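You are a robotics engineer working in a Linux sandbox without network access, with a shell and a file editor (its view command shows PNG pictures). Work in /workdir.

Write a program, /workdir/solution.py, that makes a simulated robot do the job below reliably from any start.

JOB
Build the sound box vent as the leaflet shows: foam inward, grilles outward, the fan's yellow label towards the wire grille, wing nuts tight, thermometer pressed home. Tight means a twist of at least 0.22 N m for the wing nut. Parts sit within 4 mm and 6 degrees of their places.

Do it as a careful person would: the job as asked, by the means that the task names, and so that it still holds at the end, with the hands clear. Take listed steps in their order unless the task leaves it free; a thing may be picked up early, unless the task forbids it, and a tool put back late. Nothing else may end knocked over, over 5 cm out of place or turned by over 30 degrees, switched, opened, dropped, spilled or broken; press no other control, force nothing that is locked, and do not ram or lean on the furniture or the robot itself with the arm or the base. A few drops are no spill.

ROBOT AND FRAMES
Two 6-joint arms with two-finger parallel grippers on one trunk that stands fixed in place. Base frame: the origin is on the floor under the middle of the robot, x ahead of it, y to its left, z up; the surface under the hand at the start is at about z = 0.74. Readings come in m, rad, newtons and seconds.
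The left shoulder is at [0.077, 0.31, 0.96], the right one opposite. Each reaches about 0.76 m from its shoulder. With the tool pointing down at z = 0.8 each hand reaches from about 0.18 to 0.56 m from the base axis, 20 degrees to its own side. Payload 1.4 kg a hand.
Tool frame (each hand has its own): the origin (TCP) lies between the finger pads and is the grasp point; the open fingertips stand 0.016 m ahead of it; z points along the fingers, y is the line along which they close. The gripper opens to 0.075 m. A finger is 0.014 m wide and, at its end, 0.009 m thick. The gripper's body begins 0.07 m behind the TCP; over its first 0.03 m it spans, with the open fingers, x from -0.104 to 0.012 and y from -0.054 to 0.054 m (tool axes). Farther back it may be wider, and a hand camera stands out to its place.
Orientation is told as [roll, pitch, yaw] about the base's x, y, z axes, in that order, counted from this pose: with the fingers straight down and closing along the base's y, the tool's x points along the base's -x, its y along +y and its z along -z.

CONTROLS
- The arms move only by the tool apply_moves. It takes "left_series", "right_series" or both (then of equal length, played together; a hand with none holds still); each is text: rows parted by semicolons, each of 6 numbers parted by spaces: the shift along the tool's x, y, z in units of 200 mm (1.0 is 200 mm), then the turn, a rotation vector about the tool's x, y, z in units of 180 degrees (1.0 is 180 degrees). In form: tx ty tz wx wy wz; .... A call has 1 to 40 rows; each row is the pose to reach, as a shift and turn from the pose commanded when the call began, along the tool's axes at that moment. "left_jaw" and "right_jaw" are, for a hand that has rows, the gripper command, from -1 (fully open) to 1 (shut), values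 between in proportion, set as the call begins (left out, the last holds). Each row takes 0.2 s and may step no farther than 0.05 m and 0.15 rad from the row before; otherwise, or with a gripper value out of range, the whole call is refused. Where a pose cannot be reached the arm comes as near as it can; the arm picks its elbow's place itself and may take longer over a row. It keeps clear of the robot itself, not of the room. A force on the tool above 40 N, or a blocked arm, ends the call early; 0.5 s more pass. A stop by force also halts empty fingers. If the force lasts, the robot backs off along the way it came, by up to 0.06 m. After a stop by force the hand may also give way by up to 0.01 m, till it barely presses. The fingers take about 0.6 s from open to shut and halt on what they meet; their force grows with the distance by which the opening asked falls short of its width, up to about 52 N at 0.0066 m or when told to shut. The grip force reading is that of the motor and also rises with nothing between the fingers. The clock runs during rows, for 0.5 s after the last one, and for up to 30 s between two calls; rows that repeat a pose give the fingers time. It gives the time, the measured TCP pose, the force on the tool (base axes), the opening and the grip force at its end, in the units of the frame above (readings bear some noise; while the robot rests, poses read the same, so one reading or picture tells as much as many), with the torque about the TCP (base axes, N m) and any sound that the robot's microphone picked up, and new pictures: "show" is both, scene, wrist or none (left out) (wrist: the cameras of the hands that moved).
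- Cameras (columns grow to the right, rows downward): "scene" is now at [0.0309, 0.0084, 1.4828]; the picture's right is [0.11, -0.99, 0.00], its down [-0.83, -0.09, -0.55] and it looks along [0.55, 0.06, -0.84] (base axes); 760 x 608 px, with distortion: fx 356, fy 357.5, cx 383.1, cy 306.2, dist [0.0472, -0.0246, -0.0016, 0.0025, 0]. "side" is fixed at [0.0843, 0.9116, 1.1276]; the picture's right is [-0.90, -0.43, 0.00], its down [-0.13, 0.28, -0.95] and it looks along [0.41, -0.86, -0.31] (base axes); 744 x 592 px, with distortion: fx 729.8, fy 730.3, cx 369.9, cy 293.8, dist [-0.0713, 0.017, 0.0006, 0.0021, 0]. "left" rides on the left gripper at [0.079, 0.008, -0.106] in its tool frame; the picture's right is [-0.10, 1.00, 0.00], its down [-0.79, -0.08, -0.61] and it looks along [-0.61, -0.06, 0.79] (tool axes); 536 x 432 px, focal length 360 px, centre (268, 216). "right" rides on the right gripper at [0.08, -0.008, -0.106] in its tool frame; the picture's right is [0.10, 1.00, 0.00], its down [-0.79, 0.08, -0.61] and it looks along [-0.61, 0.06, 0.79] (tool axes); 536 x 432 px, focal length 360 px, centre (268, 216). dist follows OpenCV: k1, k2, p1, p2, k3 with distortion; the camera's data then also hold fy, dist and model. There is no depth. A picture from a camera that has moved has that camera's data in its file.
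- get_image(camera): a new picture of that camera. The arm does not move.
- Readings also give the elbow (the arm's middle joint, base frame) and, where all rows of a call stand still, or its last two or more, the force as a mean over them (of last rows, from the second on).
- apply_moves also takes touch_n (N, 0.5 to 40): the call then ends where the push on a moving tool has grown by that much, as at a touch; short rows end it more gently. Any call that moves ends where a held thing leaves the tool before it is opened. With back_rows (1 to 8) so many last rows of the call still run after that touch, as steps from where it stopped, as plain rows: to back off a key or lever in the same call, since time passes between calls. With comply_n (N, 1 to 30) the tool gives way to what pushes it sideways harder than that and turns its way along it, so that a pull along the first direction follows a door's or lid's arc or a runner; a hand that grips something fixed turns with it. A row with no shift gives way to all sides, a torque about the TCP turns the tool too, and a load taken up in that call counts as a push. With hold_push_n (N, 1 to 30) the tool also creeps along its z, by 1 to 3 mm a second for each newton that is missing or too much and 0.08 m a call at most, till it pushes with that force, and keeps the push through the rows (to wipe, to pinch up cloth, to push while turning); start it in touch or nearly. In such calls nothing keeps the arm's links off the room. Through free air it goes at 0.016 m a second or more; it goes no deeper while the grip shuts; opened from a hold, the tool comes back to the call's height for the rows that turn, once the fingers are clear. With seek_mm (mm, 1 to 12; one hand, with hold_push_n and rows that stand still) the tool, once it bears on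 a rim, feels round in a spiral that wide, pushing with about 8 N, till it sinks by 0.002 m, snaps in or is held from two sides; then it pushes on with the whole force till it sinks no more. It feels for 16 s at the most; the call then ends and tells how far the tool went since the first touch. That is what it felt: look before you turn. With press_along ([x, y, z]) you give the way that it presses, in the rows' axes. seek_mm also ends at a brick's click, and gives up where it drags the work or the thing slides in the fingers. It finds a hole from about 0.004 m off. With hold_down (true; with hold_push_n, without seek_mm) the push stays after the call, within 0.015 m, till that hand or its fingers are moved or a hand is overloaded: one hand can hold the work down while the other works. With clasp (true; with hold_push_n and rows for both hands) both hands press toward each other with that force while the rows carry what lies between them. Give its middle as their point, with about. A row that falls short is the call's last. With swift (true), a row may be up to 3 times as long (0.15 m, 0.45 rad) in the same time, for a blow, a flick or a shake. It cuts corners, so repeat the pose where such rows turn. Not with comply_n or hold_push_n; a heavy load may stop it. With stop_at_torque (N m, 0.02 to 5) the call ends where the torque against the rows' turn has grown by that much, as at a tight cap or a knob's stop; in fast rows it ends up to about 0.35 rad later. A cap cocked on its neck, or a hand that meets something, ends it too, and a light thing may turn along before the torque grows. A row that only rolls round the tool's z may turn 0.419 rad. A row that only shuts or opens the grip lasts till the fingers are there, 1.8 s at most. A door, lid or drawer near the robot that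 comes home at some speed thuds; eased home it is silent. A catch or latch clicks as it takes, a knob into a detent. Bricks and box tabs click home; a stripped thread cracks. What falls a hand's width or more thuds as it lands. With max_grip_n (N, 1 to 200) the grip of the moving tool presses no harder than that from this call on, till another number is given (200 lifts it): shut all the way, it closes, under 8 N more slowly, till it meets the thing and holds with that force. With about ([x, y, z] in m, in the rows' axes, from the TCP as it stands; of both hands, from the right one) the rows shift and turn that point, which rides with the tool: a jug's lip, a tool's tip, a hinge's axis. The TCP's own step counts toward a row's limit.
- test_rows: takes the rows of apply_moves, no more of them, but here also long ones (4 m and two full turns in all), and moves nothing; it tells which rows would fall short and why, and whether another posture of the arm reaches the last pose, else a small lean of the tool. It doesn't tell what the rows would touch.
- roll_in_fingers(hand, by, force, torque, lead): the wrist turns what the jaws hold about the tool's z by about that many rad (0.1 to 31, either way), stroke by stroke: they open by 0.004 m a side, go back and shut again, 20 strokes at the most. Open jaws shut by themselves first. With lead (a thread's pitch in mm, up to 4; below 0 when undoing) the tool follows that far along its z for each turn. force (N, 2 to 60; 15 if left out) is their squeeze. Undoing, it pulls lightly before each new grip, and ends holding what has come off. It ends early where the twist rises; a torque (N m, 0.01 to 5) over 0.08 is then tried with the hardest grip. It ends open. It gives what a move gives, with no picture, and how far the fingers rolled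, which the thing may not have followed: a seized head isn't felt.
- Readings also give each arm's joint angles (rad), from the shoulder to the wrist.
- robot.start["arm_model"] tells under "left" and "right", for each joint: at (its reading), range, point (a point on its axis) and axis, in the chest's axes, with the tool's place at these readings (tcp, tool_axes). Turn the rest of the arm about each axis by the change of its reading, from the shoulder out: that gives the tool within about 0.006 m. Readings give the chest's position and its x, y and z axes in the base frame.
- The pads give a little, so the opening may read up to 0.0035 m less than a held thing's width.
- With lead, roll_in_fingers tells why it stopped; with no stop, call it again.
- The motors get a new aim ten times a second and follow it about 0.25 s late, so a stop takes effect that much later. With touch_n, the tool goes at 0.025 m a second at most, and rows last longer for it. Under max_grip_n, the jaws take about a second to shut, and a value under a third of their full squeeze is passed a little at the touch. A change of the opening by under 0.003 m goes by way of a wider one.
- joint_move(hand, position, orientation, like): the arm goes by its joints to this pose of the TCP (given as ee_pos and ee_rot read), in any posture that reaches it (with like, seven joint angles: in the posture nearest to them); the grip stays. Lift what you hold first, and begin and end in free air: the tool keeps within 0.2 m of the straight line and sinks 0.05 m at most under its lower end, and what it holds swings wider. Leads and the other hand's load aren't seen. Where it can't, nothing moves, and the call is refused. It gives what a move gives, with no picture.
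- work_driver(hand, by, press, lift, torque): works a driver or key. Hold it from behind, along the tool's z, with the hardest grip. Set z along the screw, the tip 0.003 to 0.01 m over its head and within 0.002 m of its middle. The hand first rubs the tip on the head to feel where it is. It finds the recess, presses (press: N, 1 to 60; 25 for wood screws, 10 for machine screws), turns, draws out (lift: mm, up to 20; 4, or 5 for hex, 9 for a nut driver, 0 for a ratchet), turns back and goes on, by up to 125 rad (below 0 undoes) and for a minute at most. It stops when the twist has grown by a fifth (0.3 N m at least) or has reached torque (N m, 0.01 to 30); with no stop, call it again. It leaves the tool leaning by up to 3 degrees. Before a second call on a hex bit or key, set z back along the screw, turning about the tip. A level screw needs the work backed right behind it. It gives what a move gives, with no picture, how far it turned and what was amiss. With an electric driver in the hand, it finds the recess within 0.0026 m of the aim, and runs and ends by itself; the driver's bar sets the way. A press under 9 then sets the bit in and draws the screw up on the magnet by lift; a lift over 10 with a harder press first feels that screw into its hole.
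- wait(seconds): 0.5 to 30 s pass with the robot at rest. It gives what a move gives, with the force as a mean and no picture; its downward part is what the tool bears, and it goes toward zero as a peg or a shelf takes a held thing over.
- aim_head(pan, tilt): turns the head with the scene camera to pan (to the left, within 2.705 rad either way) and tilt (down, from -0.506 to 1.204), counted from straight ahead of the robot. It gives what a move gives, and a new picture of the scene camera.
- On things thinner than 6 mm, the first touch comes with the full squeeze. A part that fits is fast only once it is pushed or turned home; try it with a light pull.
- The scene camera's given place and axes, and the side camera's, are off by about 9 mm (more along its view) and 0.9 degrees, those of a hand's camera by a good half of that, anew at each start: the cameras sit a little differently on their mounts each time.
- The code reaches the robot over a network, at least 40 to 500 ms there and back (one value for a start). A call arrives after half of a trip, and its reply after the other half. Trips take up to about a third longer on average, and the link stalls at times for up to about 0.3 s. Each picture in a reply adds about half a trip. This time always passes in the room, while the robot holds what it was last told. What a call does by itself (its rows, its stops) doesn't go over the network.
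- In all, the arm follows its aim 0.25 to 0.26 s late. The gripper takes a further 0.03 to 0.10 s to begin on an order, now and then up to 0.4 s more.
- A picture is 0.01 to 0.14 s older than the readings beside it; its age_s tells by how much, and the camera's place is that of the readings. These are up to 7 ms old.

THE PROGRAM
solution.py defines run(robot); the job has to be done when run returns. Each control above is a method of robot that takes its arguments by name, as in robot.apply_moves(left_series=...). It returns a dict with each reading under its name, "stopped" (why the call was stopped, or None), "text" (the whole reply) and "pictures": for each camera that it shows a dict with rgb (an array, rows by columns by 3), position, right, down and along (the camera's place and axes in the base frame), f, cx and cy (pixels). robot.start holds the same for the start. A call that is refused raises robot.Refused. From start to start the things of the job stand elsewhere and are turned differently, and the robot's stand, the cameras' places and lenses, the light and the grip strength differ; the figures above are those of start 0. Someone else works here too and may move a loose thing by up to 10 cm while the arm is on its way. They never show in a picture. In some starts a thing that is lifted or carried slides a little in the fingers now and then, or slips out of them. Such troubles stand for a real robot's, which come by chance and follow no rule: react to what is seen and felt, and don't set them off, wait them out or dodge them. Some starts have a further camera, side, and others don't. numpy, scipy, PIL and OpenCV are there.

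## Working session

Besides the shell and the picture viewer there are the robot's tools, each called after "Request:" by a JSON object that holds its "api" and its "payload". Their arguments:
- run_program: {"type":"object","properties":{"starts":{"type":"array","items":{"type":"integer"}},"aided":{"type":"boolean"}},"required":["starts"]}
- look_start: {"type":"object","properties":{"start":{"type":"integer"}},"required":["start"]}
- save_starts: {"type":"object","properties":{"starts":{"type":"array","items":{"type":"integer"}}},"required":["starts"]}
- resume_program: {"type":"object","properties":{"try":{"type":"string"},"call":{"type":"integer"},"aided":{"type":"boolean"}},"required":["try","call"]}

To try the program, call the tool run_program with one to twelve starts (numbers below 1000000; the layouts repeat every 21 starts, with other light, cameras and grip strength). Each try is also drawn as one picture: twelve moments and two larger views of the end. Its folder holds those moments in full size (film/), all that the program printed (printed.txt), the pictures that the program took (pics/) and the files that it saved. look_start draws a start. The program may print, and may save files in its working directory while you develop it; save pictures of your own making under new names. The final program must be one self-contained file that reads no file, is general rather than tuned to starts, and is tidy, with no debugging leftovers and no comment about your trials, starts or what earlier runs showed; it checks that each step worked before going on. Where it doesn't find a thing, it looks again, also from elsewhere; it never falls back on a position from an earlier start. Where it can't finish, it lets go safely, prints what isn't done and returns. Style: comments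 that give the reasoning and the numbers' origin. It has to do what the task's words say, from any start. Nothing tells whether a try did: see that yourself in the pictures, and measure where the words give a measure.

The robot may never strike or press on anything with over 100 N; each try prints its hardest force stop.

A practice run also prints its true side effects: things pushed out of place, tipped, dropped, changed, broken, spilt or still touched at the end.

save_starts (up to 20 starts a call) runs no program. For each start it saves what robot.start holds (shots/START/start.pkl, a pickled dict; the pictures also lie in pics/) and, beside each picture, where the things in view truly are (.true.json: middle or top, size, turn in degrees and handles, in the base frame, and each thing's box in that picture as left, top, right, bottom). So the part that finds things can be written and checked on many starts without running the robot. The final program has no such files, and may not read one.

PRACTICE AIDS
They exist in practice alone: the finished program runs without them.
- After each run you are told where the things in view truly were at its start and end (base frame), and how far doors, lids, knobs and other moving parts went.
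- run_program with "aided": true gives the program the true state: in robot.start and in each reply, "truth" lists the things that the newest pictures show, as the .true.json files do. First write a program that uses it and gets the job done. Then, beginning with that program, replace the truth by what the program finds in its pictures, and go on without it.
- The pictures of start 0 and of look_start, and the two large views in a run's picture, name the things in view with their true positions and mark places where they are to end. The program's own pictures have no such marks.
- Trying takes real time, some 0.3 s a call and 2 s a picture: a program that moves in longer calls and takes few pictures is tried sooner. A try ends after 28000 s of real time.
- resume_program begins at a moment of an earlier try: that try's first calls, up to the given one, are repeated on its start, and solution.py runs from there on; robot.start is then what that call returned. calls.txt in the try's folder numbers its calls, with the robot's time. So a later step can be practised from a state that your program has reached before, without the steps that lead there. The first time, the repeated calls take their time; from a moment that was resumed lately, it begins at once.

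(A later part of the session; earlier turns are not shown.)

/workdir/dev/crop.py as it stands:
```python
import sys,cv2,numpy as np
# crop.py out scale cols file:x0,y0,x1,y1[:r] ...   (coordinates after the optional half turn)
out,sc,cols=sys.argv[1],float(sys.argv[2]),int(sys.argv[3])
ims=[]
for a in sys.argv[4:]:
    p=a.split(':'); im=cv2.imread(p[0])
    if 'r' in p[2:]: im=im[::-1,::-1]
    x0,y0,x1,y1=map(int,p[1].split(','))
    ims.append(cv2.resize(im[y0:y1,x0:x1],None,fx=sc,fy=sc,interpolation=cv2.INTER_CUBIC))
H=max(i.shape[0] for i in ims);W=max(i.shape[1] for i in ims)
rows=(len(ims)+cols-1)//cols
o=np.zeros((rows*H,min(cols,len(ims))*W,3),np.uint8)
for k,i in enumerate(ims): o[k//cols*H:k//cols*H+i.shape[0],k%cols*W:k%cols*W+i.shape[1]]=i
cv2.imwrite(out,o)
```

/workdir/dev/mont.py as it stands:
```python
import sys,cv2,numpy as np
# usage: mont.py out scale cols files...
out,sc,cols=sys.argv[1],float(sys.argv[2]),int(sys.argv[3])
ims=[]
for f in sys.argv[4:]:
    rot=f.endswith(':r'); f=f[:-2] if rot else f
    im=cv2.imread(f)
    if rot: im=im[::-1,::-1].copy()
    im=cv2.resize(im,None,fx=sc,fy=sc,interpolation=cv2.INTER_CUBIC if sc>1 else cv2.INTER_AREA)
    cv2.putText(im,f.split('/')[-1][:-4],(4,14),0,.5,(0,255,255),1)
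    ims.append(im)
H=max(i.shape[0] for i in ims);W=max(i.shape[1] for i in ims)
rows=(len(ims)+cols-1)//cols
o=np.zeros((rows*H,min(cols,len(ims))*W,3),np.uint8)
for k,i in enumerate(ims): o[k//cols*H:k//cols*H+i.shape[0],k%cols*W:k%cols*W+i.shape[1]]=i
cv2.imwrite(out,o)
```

```bash
cd /workdir; cut -c1-190 runs/007_start4/out.txt | sed -n '14,70p'; R=runs/007_start4/pics; python3 dev/mont.py tmp/a.png .9 4 $(for f in $(ls $R/*_right.png | sed -n '2,17p'); do echo $f:r; done)
```

```text
17 left [0.468 0.379 0.95 ] dq [ 0.1  -1.58  0.78 -0.77 -0.98 -1.68] dp [-0.7  0.7 -7.5] None [2.6, 0.6, 0.9] 0.0448 35.0
18 left [0.468 0.379 0.88 ] dq [ 0.06  0.41  0.82 -0.73 -0.55 -0.44] dp [1.6 1.2 6.4] None [0.0, -0.2, 1.4] [0.08, 0.03, 0.06] 0.0448 0.1 36.9 
19 left [0.468 0.379 0.835] dq [ 0.06  1.03  0.67 -0.71 -0.58 -0.41] dp [2.8 1.5 9.8] None [0.1, 0.0, 1.4] [0.04, 0.06, 0.03] 0.0448 0.0 38.7 
20 left [0.468 0.379 0.835] dq [ 0.06  1.07  0.51 -0.26 -0.52 -0.43] dp [3.9 1.5 9.6] None [0.1, 0.3, 3.7] [0.01, 0.09, 0.06] 0.0199 50.4 40.6 
21 left [0.468 0.379 0.97 ] dq [ 0.07 -1.2  -1.18  0.95 -0.47 -0.38] dp [ -0.7   0.4 -13.5] None [-0.2, 0.3, -2.5] [0.0, -0.04, 0.05] 0.0199 50.5 43.3 
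22 left [0.42 0.18 1.03] dq [ 0.04 -1.39 -0.93  0.48  0.8   0.72] dp [ -0.2  -2.1 -12.8] None [-0.6, 0.1, -2.1] 0.0199 45.7
[{'name': 'foam baffle', 'centre': [0.413, 0.182, 0.969], 'size': [0.06, 0.021, 0.096], 'yaw': -1.0, 'tilt': 3, 'foot_top_z': [0.919, 1.019]}, {'name': 'foam baffle', 'centre': [0.572, 0.603
24 left [0.42 0.18 1.03] dq [ 0.19 -0.26 -1.07  0.46 -1.   -1.11] dp [-1.2  1.5 -6.3] None [-1.9, -0.3, -3.0] 0.0199 49.2
[{'name': 'foam baffle', 'centre': [0.417, 0.188, 0.976], 'size': [0.06, 0.021, 0.096], 'yaw': -60.0, 'tilt': 2, 'foot_top_z': [0.926, 1.025]}, {'name': 'foam baffle', 'centre': [0.572, 0.60
26 left [0.468 0.379 0.97 ] dq [ 0.21  0.97  0.58 -0.69  0.45  1.22] dp [-0.4 -2.   9.2] None [-0.4, 0.2, 1.6] 0.0199 52.4
27 left [0.468 0.379 0.84 ] dq [ 0.12  1.64  1.07 -2.98  0.31  0.47] dp [-2.8 -2.  15. ] None [-0.3, 0.4, 7.3] [-0.07, 0.1, -0.01] 0.0199 49.9 54.9 
28 left [0.468 0.379 0.83 ] dq [ 0.04  2.47  1.97 -4.59  0.32  0.44] dp [-2.5 -1.4 24.1] None [-0.3, 0.1, 12.9] [-0.07, 0.22, -0.03] 0.0199 49.9 56.2 
29 left [0.468 0.379 0.83 ] dq [ 0.01  0.56  0.8  -0.83  0.35  0.49] dp [ 2.7 -0.2  7.1] None [0.6, -0.7, 0.6] [-0.01, 0.07, -0.05] 0.0447 0.0 58.1 
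30 left [0.468 0.379 0.95 ] dq [ 0.01 -1.19 -0.91  1.41  0.38  0.38] dp [  1.9  -0.5 -12.1] None [0.1, 0.5, -1.6] [-0.03, -0.05, -0.02] 0.0447 0.1 60.1 
31 left [0.456 0.32  0.95 ] dq [-0.12 -1.51  0.87 -0.91  1.37  1.38] dp [-0.2 -2.1 -6.1] None [4.5, -0.7, 0.2] 0.0447 61.5
32 left [0.456 0.32  0.88 ] dq [-0.04  0.71  1.08 -0.96  0.86  0.72] dp [ 2.9 -1.5  9.3] None [1.1, 0.2, 0.1] [0.0, 0.06, -0.01] 0.0447 0.0 63.3 
33 left [0.456 0.32  0.835] dq [-0.04  0.93  0.77 -0.87  0.86  0.72] dp [ 3.1 -1.5  9.2] None [-0.1, 0.8, 1.2] [-0.03, 0.03, -0.05] 0.0447 0.0 65.1 
34 left [0.456 0.32  0.835] dq [ 0.03  0.93  0.7  -0.55  0.51  0.26] dp [ 4.  -1.3  9. ] None [0.2, 1.7, 4.9] [-0.01, 0.11, 0.0] 0.0137 49.6 67.1 
35 left [0.456 0.32  0.97 ] dq [ 0.12 -1.37 -0.83  0.65  0.45  0.2 ] dp [ -0.5  -2.  -12.7] None [0.4, 1.3, -1.8] [-0.03, -0.05, -0.05] 0.0137 50.1 69.7 
36 left [0.42 0.18 1.03] dq [ 0.15 -1.73 -0.29  0.17  0.8   0.71] dp [  0.6  -3.2 -12.1] None [0.9, -0.8, -2.4] 0.0137 71.6
[{'name': 'louvre panel', 'centre': [0.414, 0.182, 0.97], 'size': [0.088, 0.015, 0.096], 'yaw': -2.0, 'tilt': 5, 'foot_top_z': [0.919, 1.02]}]
38 left [0.42 0.18 1.03] dq [ 0.2  -0.54 -0.63  0.33 -0.86 -1.02] dp [-0.2  0.7 -6.1] None [-1.8, -0.2, -1.7] 0.0137 75.0
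[{'name': 'louvre panel', 'centre': [0.419, 0.187, 0.976], 'size': [0.088, 0.015, 0.096], 'yaw': -61.0, 'tilt': 2, 'foot_top_z': [0.926, 1.026]}]
40 left [0.456 0.32  0.97 ] dq [ 0.3  -0.31  0.51 -0.85  0.58  1.46] dp [-1.3 -2.7  0.1] None [1.9, 0.5, -0.3] 0.0137 78.2
41 left [0.456 0.32  0.84 ] dq [ 0.3   1.58  1.17 -3.16  0.42  0.57] dp [-3.1 -3.  14.4] None [0.4, -0.3, 8.1] [-0.01, 0.14, -0.03] 0.0137 49.7 80.7 
42 left [0.456 0.32  0.83 ] dq [ 0.28  2.54  1.95 -4.73  0.42  0.53] dp [-2.8 -2.9 23.5] None [-1.7, -0.4, 13.9] [0.0, 0.15, -0.06] 0.0137 49.7 82.0 
43 left [0.456 0.32  0.83 ] dq [ 0.3   0.55  0.76 -0.79  0.33  0.28] dp [ 2.7 -2.7  6.6] None [-0.3, -0.6, 0.5] [0.02, 0.02, -0.02] 0.0443 0.1 83.9 
44 left [0.456 0.32  0.95 ] dq [ 0.21 -1.27 -0.82  1.34  0.36  0.39] dp [  1.8  -2.1 -11.8] None [0.3, -0.3, -0.6] [0.01, -0.05, -0.05] 0.0443 0.0 86.1 
unreachable left [0.574 0.324 0.95 ] [ 0.05  1.11  0.24  1.53 -0.01 -0.03]
45 left [0.574 0.324 0.88 ] dq [ 0.09  0.9  -0.01  0.37  0.41  0.48] dp [ 2.8 -1.5  7.9] None [-6.2, -1.3, -0.2] [0.03, -0.04, -0.03] 0.0443 0.1 88.7 
46 left [0.574 0.324 0.835] dq [ 0.08  0.14  0.7  -0.61  0.43  0.5 ] dp [ 1.  -1.5  4.3] None [2.5, 0.1, 1.3] [-0.01, 0.01, -0.05] 0.0443 0.1 90.5 
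47 left [0.574 0.324 0.835] dq [ 0.04  0.03  0.32 -0.22 -0.14  0.32] dp [0.6 0.3 1.7] None [1.9, -0.3, 0.8] [0.03, -0.02, 0.03] 0.0107 49.9 92.4 
48 left [0.574 0.324 0.97 ] dq [-1.000e-02  8.400e-01 -8.480e+00  1.064e+01 -7.000e-02  3.900e-01] dp [  5.2   0.8 -36.3] None [-3.0, 0.2, 0.4] [0.02, -0.06, 0.05] 0.0107 50.2 94.4 
49 left [0.42 0.18 1.03] dq [-1.02 -3.44 -4.09  6.98  0.92  1.61] dp [ 19.5  -0.6 -38.9] None [1.2, -1.1, 1.5] 0.0107 96.7
[{'name': 'blue dust filter', 'centre': [0.446, 0.181, 0.958], 'size': [0.088, 0.012, 0.096], 'yaw': -2.0, 'tilt': 1, 'foot_top_z': [0.909, 1.007]}]
51 left [0.42 0.18 1.03] dq [-1.01 -2.36 -6.27  8.8  -0.53 -0.  ] dp [ 20.3   2.3 -41.5] None [0.8, -0.5, -1.0] 0.0107 100.1
[{'name': 'blue dust filter', 'centre': [0.44, 0.184, 0.949], 'size': [0.088, 0.012, 0.096], 'yaw': -61.0, 'tilt': 0, 'foot_top_z': [0.901, 0.998]}]
unreachable left [0.574 0.324 0.97 ] [ 0.05  1.08  0.24  1.56 -0.01 -0.03]
53 left [0.574 0.324 0.84 ] dq [ 3.07 -3.58  9.31  4.19  6.15  0.11] dp [ 50.5 -45.7  18.9] None [-2.7, -6.1, 8.9] [0.12, -0.18, -0.21] 0.0106 50.3 104.7 
54 left [0.574 0.324 0.83 ] dq [ 3.   -3.8  10.35  4.42  6.21 -0.1 ] dp [ 56.1 -45.3  22.7] None [-0.9, -5.7, 8.8] [0.07, -0.17, -0.17] 0.0106 50.0 106.1 
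55 left [0.574 0.324 0.83 ] dq [ 1.24 -6.27  9.68  2.85  3.62 -0.76] dp [ 42.  -21.2  -6.4] None [-1.4, -4.0, 6.0] [0.13, -0.23, 0.11] 0.0451 1.5 107.9 
56 left [0.574 0.324 0.95 ] dq [ 1.29 -6.34 -1.69 15.85  3.38 -1.82] dp [ 46.6 -21.7 -60. ] None [1.4, -3.9, -0.5] [0.07, -0.03, 0.23] 0.0458 4.1 109.7 
unreachable left [0.572 0.441 0.95 ] [ 0.27  1.13  0.24  1.52 -0.06 -0.24]
57 left [0.572 0.441 0.88 ] dq [ 7.39 -3.57 -1.27  5.45 -0.44 -7.91] dp [ 24.4 -70.3 -36.7] stopped in row 5 (left hand): the held thing left the tool; the commanded pose is now the measured
58 left [0.572 0.441 0.835] dq [ 7.96 -3.81  2.41  3.19  0.   -8.6 ] dp [ 28.7 -77.  -21.5] None [-4.1, -0.4, -0.4] [0.03, -0.01, -0.02] 0.0449 0.0 113.5 
59 left [0.572 0.441 0.835] dq [ 8.01 -4.24  3.88  3.26 -0.06 -8.79] dp [ 34.  -76.7 -18.3] None [2.4, 0.3, 0.9] [0.01, 0.06, -0.01] 0.0 36.6 115.6 
60 left [0.572 0.441 0.97 ] dq [ 7.89 -6.69 -6.51 18.   -0.06 -8.84] dp [ 34.2 -75.6 -97. ] None [-2.4, -0.9, 0.8] [0.03, 0.0, -0.05] 0.0 37.3 117.2 
61 left [0.42 0.18 1.03] dq [  5.09 -15.4    2.7   15.02   0.1   -5.21] dp [ 61.5 -67.9 -88.8] None [3.0, -2.0, 0.8] 0.0 120.1
[{'name': 'side wall', 'centre': [0.571, 0.497, 0.797], 'size': [0.292, 0.016, 0.096], 'yaw': 1.0, 'tilt': 0, 'foot_top_z': [0.749, 0.845]}, {'name': 'side wall', 'centre': [0.572, 0.442, 0.
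63 left [0.42 0.18 1.03] dq [  5.17 -14.2    0.39  18.11  -1.42  -7.3 ] dp [ 62.3 -64.7 -90.8] None [-1.8, 0.0, -0.9] 0.0 123.5
[{'name': 'side wall', 'centre': [0.571, 0.497, 0.797], 'size': [0.292, 0.016, 0.096], 'yaw': 1.0, 'tilt': 0, 'foot_top_z': [0.749, 0.845]}, {'name': 'side wall', 'centre': [0.572, 0.442, 0.
unreachable left [0.572 0.441 0.97 ] [ 0.27  1.09  0.24  1.55 -0.06 -0.24]
65 left [0.572 0.441 0.84 ] dq [15.27 -8.19 17.91 11.41  9.54 -7.52] dp [ 110.  -172.7   32.6] None [-2.1, -11.1, 15.4] [0.51, 0.21, 0.14] 0.0 36.6 128.5 
66 left [0.572 0.441 0.83 ] dq [15.23 -9.45 15.51  9.76  9.63 -7.67] dp [  95.3 -172.7    2.9] None [-6.6, -11.2, 10.6] [0.44, 0.16, 0.1] 0.0 37.6 130.0 
67 left [0.572 0.441 0.83 ] dq [ 13.93 -17.21  20.83   2.33   9.04  -7.57] dp [  64.  -158.   -53.9] stopped in row 2 (left hand): the force on the tool passed its limit at 40 N (the reading
68 left [0.572 0.441 0.95 ] dq [ 14.28 -12.06  -2.59  18.19  12.36  -7.67] dp [  44.8 -171.4 -119.1] None [-1.5, -4.0, -1.2] [0.22, -0.14, 0.14] 0.0438 0.1 133.1 
```

View /workdir/tmp/a.png

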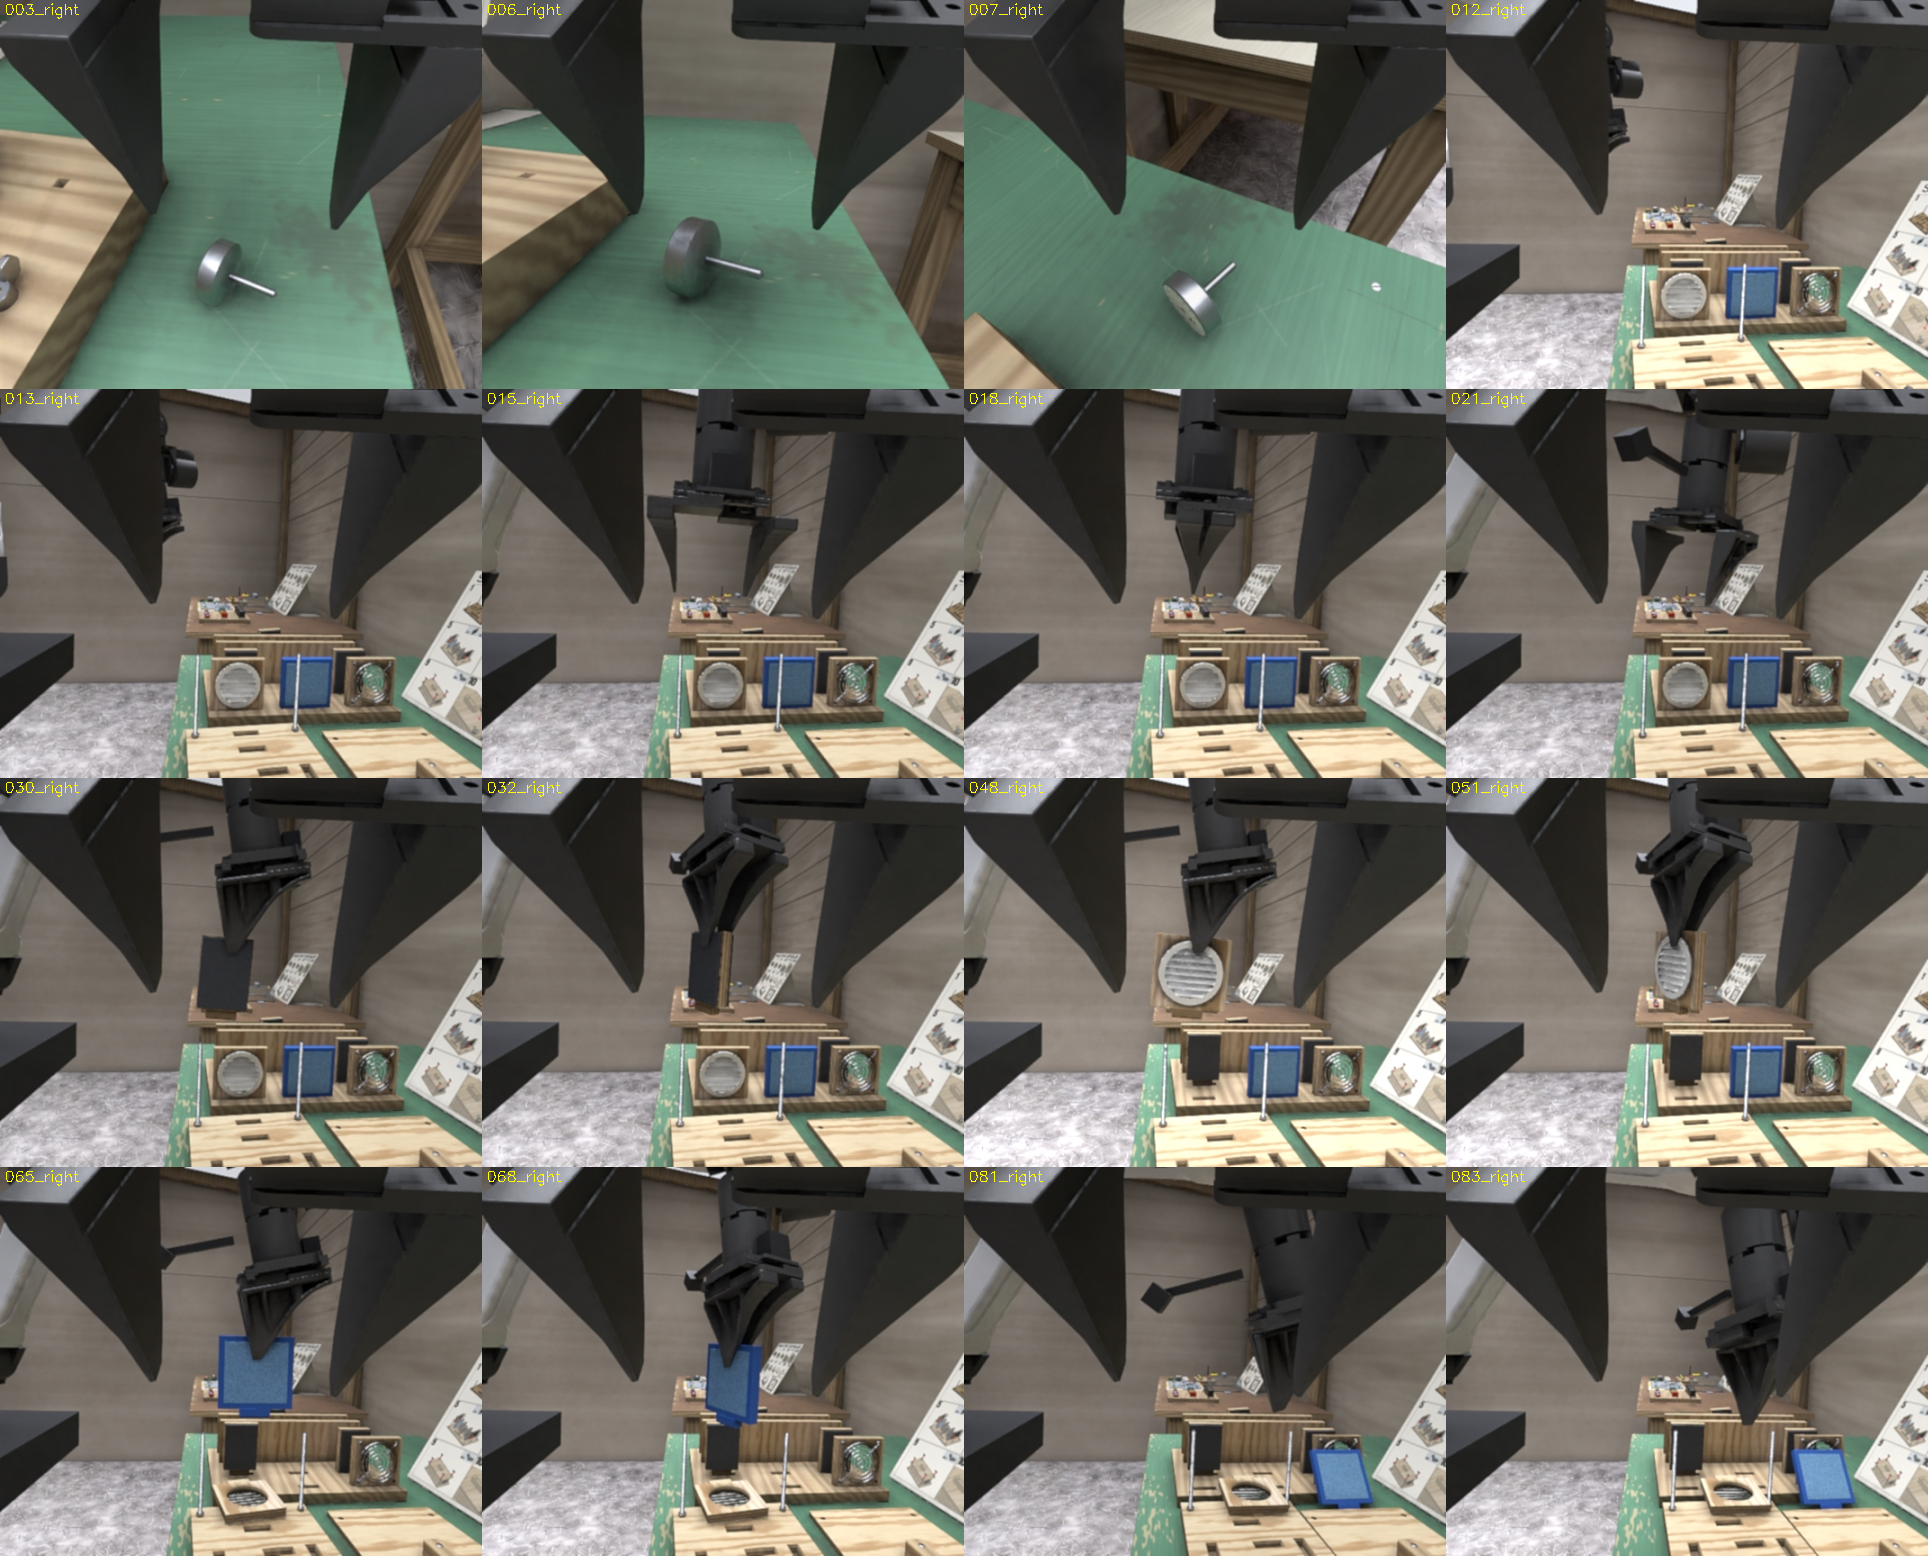

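```bash
cd /workdir; P=runs/007_start4/pics; python3 dev/crop.py tmp/a.png 2.6 4 $P/065_right.png:160,30,400,290:r $P/015_right.png:160,30,400,290:r $P/018_right.png:160,30,400,290:r $P/081_right.png:180,30,420,290:r  $P/030_right.png:160,30,400,290:r $P/032_right.png:160,30,400,290:r $P/048_right.png:160,30,400,290:r $P/051_right.png:160,30,400,290:r; grep -m1 "held thing left" runs/007_start4/out.txt | cut -c100-400; grep -m1 "passed its limit" runs/007_start4/out.txt | cut -c100-500
```

```text
 in row 5 (left hand): the held thing left the tool; the commanded pose is now the measured one [-0.3, -0.4, -2.5] [0.12, 0.06, -0.01] 0.0449 0.1 111.6 
] stopped in row 2 (left hand): the force on the tool passed its limit at 40 N (the readings are from after the stop); the commanded pose is now the measured one [-3.8, 0.3, 3.8] [0.18, -0.04, 0.05] 0.0446 0.1 131.5 
```

View /workdir/tmp/a.png

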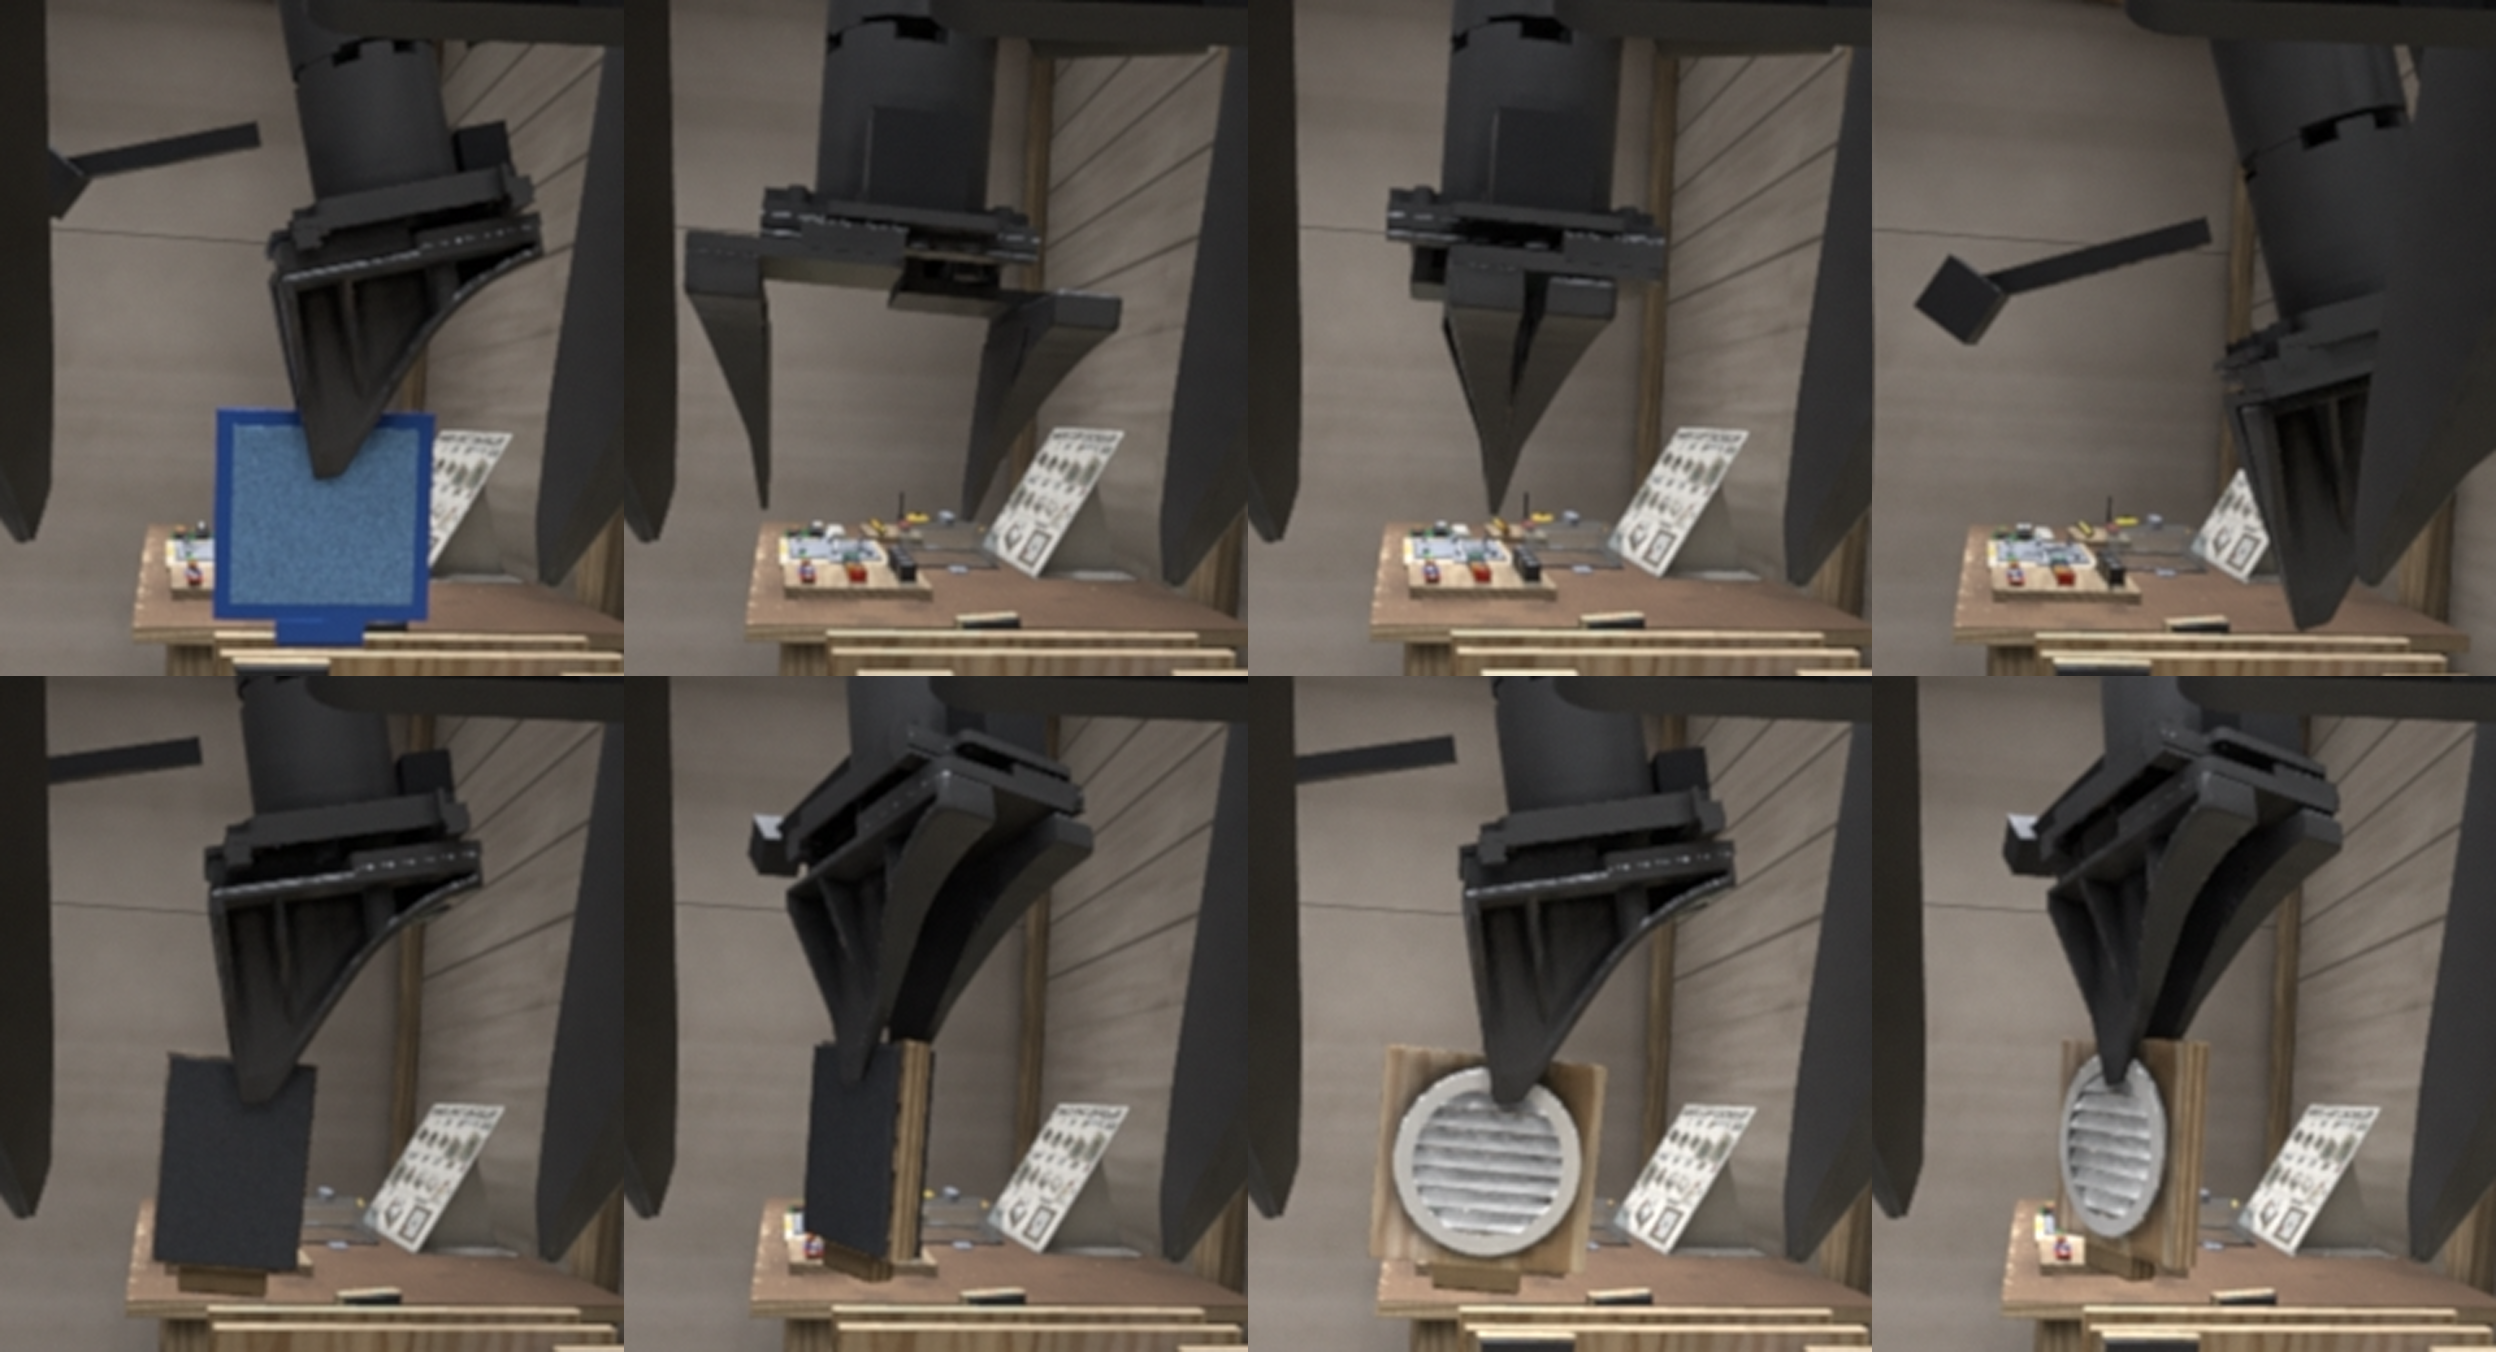

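```bash
cd /workdir && ls && ls dev tmp runs && cat dev/k0.py && cat dev/xbot.py && cat dev/truth.py
```

```text
dev
pics
runs
shots
solution.py
start0
tmp
dev:
base.py
crop.py
e1.py
e2.py
e3.py
e4.py
k0.py
mont.py
truth.py
xbot.py

runs:
003_start20
004_start0
005_start0
006_start13
006_start3
007_start4

tmp:
a.png
an1.py
b.png
m0.png
m1.png
m2.png
montage.py
reach.py
rect.py
th.py
import math
import time

import cv2
import numpy as np
from scipy.spatial.transform import Rotation

DEG = math.pi / 180
DOWN = np.diag([-1.0, 1.0, -1.0])
SIDE = {"left": 1.0, "right": -1.0}


def unit(v):
    v = np.asarray(v, float)
    return v / np.maximum(np.linalg.norm(v, axis=-1, keepdims=True), 1e-12)


def turn(axis, angle):
    """Rotation matrices about a coordinate axis (0, 1, 2), for any array of angles."""
    angle = np.asarray(angle, float)
    i, j = (axis + 1) % 3, (axis + 2) % 3
    R = np.zeros(angle.shape + (3, 3))
    R[..., axis, axis] = 1
    R[..., i, i] = R[..., j, j] = np.cos(angle)
    R[..., j, i] = np.sin(angle)
    R[..., i, j] = -R[..., j, i]
    return R


def rotvec(R):
    return Rotation.from_matrix(R).as_rotvec()


def pose(p=(0, 0, 0), R=None):
    p = np.asarray(p, float)
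    R = np.eye(3) if R is None else np.asarray(R, float)
    T = np.zeros(np.broadcast_shapes(p.shape[:-1], R.shape[:-2]) + (4, 4))
    T[..., :3, :3], T[..., :3, 3], T[..., 3, 3] = R, p, 1
    return T


def flat_pose(x, y, z, yaw):
    return pose(np.stack(np.broadcast_arrays(x, y, z), -1), turn(2, yaw))


def inv(T):
    Rt = np.swapaxes(T[..., :3, :3], -1, -2)
    return pose(-(Rt @ T[..., :3, 3:])[..., 0], Rt)


def carry(T, P):
    """Points P (n, 3) moved by the pose or poses T."""
    return np.asarray(P, float) @ np.swapaxes(T[..., :3, :3], -1, -2) + (T[..., None, :3, 3] if np.ndim(P) > 1 else T[..., :3, 3])


def nudge(d):
    """The pose for a shift d[:3] and a rotation vector d[3:]."""
    d = np.asarray(d, float)
    return pose(d[..., :3], Rotation.from_rotvec(d[..., 3:]).as_matrix())


def gap(A, B):
    """Shift and rotation vector that lead from A to B, in A's axes."""
    D = inv(A) @ B
    return np.concatenate([D[..., :3, 3], rotvec(D[..., :3, :3])], -1)


def yaw_of(T):
    return math.atan2(T[1, 0], T[0, 0])


def wrap(a, period=2 * math.pi):
    return (a + period / 2) % period - period / 2


def tool_pose(p, pitch=0.0, yaw=0.0, roll=0.0):
    return pose(p, turn(2, yaw) @ turn(1, pitch) @ turn(0, roll) @ DOWN)


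# Links and joint ranges as robot.start["arm_model"] gives them. The joint vector used here is
# (azimuth, shoulder, elbow, wrist pitch, wrist roll, tool spin), with the same signs for both arms.
UPPER, FORE, FORE_BEND = 0.264, math.hypot(0.245, 0.06), math.atan2(0.06, 0.245)
WRIST, TCP_OFFSET = 0.074, np.array([0.044, 0.0, 0.1663])
Q_LOW = np.array([-2.5, -1.535, FORE_BEND, -1.535, -1.535, -2.059])
Q_HIGH = np.array([2.5, 2.059, 3.054, 1.535, 1.535, 2.059])


def arm_root(hand):
    return np.array([0.06, 0.3 * SIDE[hand], 0.96])


def joints_read(hand, reply):
    q = np.array(reply[hand + "_joint angles"])
    s = SIDE[hand]
    return np.array([-s * q[0], q[1], q[3], q[4], s * (q[5] - math.pi / 2), s * q[6]])


def arm_chain(hand, q):
    """Tool pose and the shoulder, elbow, pitch joint and wrist points for joint vectors q."""
    q = np.asarray(q, float)
    Ra = turn(2, q[..., 0])
    shoulder = arm_root(hand) + 0.02 * Ra[..., 0]
    elbow = shoulder + UPPER * (Ra @ turn(1, q[..., 1]))[..., 2]
    bend = q[..., 1] + q[..., 2] - math.pi / 2
    pitch = elbow + FORE * (Ra @ turn(1, bend - FORE_BEND))[..., 0]
    Rp = Ra @ turn(1, bend + q[..., 3] - math.pi / 2)
    wrist = pitch - WRIST * Rp[..., 2]
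    R = Rp @ turn(0, q[..., 4]) @ turn(2, q[..., 5]) @ DOWN
    return pose(wrist + R @ TCP_OFFSET, R), np.stack([shoulder, elbow, pitch, wrist], -2)


def fk(hand, q):
    return arm_chain(hand, q)[0]


def ik(hand, T):
    """Joint vectors (elbow up) for tool poses T, and the least room to a joint's end (rad)."""
    R = T[..., :3, :3]
    w = T[..., :3, 3] - R @ TCP_OFFSET - arm_root(hand)
    az = np.arctan2(w[..., 1], w[..., 0])
    M = turn(2, -az) @ R @ DOWN
    tilt = np.arctan2(M[..., 0, 2], M[..., 2, 2])
    roll = -np.arcsin(np.clip(M[..., 1, 2], -1, 1))
    spin = np.arctan2(M[..., 1, 0], M[..., 1, 1])
    r = np.hypot(w[..., 0], w[..., 1]) - 0.02 + WRIST * np.sin(tilt)
    h = w[..., 2] + WRIST * np.cos(tilt)
    c = (r * r + h * h - UPPER ** 2 - FORE ** 2) / (2 * UPPER * FORE)
    fold = np.arccos(np.clip(c, -1, 1))
    q2 = np.arctan2(r, h) - np.arctan2(FORE * np.sin(fold), UPPER + FORE * np.cos(fold))
    q3 = fold + FORE_BEND
    q = np.stack([az, q2, q3, tilt - q2 - q3 + math.pi, roll, spin], -1)
    room = np.minimum(q - Q_LOW, Q_HIGH - q)
    room[..., 2] = np.minimum(0.4 * (fold - 0.1) - np.maximum(c - 1, 0), Q_HIGH[2] - q3)
    return q, room.min(-1)
import pickle
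FRICTION = np.array([0.4, 1.3, 0.9, 0.7, 0.9, 0.9]) * DEG
class Bot:
    def __init__(s, robot):
        s.r = robot; s.last = robot.start; s.log = [('start', {}, robot.start)]
        s.cmd = {h: s.q(h) for h in SIDE}
    def call(s, name, **k):
        o = getattr(s.r, name)(**k)
        if 'left_ee_pos' in o: s.last = o
        s.log.append((name, k, o)); return o
    def T(s, h): return pose(s.last[h + '_ee_pos'], Rotation.from_euler('xyz', s.last[h + '_ee_rot']).as_matrix() @ DOWN)
    def q(s, h): return ik(h, s.T(h))[0]
    def jm(s, h, T):
        e = Rotation.from_matrix(T[:3, :3] @ DOWN).as_euler('xyz')
        o = s.call('joint_move', hand=h, position=[float(v) for v in T[:3, 3]], orientation=[float(v) for v in e])
        s.cmd[h] = ik(h, T)[0]; return o
    def goq(s, h, q, jaw=None, hold=0, step=.04, **k):
        q0 = s.cmd[h]; T0 = fk(h, q0)
        n = 1
        while True:
            Ts = fk(h, q0 + np.linspace(0, 1, n + 1)[:, None] * (q - q0))
            d = gap(Ts[:-1], Ts[1:])
            if np.linalg.norm(d[:, :3], axis=1).max() <= step and np.linalg.norm(d[:, 3:], axis=1).max() <= .13: break
            n += 1
        rows = gap(T0, Ts[1:]) / np.array([.2] * 3 + [np.pi] * 3)
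        rows = np.vstack([rows] + [rows[-1:]] * hold)
        if jaw is not None: k[h + '_jaw'] = jaw
        k[h + '_series'] = '; '.join(' '.join('%.6f' % v for v in r) for r in rows)
        o = s.call('apply_moves', **k); s.cmd[h] = np.array(q)
        say(len(s.log) - 1, h, fk(h, q)[:3, 3].round(3), 'dq', ((q - s.q(h)) / DEG).round(2), 'dp', ((s.T(h) - fk(h, q))[:3, 3] * 1e3).round(1), o['stopped'], o[h + '_wrist_force'], o[h + '_grip_width'], o['t'])
        return o
    def go(s, h, T, **k):
        q, room = ik(h, T)
        if room < 0.02: say('unreachable', h, T[:3, 3], q.round(2)); return None
        return s.goq(h, q, **k)
    def save(s): pickle.dump(s.log, open('log.pkl', 'wb'))
    def line(s, h, T, n=None, **k):
        T0 = fk(h, s.cmd[h]); d = gap(T0, T)
        n = n or int(max(1, np.ceil(np.linalg.norm(d[:3]) / .02), np.ceil(np.linalg.norm(d[3:]) / .1)))
        rows = np.linspace(0, 1, n + 1)[1:, None] * d / np.array([.2] * 3 + [np.pi] * 3)
        rows = np.vstack([rows] + [rows[-1:]] * k.pop('hold', 0))
        if 'jaw' in k: k[h + '_jaw'] = k.pop('jaw')
        k[h + '_series'] = '; '.join(' '.join('%.6f' % v for v in r) for r in rows)
        o = s.call('apply_moves', **k); s.cmd[h] = q = ik(h, T)[0]
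        say(len(s.log) - 1, h, T[:3, 3].round(4), 'dq', ((q - s.q(h)) / DEG).round(2), 'dp', ((s.T(h) - T)[:3, 3] * 1e3).round(1), o['stopped'], o[h + '_wrist_force'], o[h + '_wrist_torque'], o[h + '_grip_width'], o[h + '_grasp_force'], o['t'], o.get('sound', ''))
        return o
    def truth(s, name, o=None): return [t for t in (o or s.last)['truth'] if t['name'] == name]
def say(*a):
    with open('out.txt', 'a') as f: print(*a, file=f)
def opening(w): return 1 - 2 * w / .075
import json
def layout(l):
    th=json.load(open(f'/workdir/shots/{l}/pics/000_scene.true.json'))['things']; d={}
    for t in th: d.setdefault(t['name'],[]).append(t)
    return d
```

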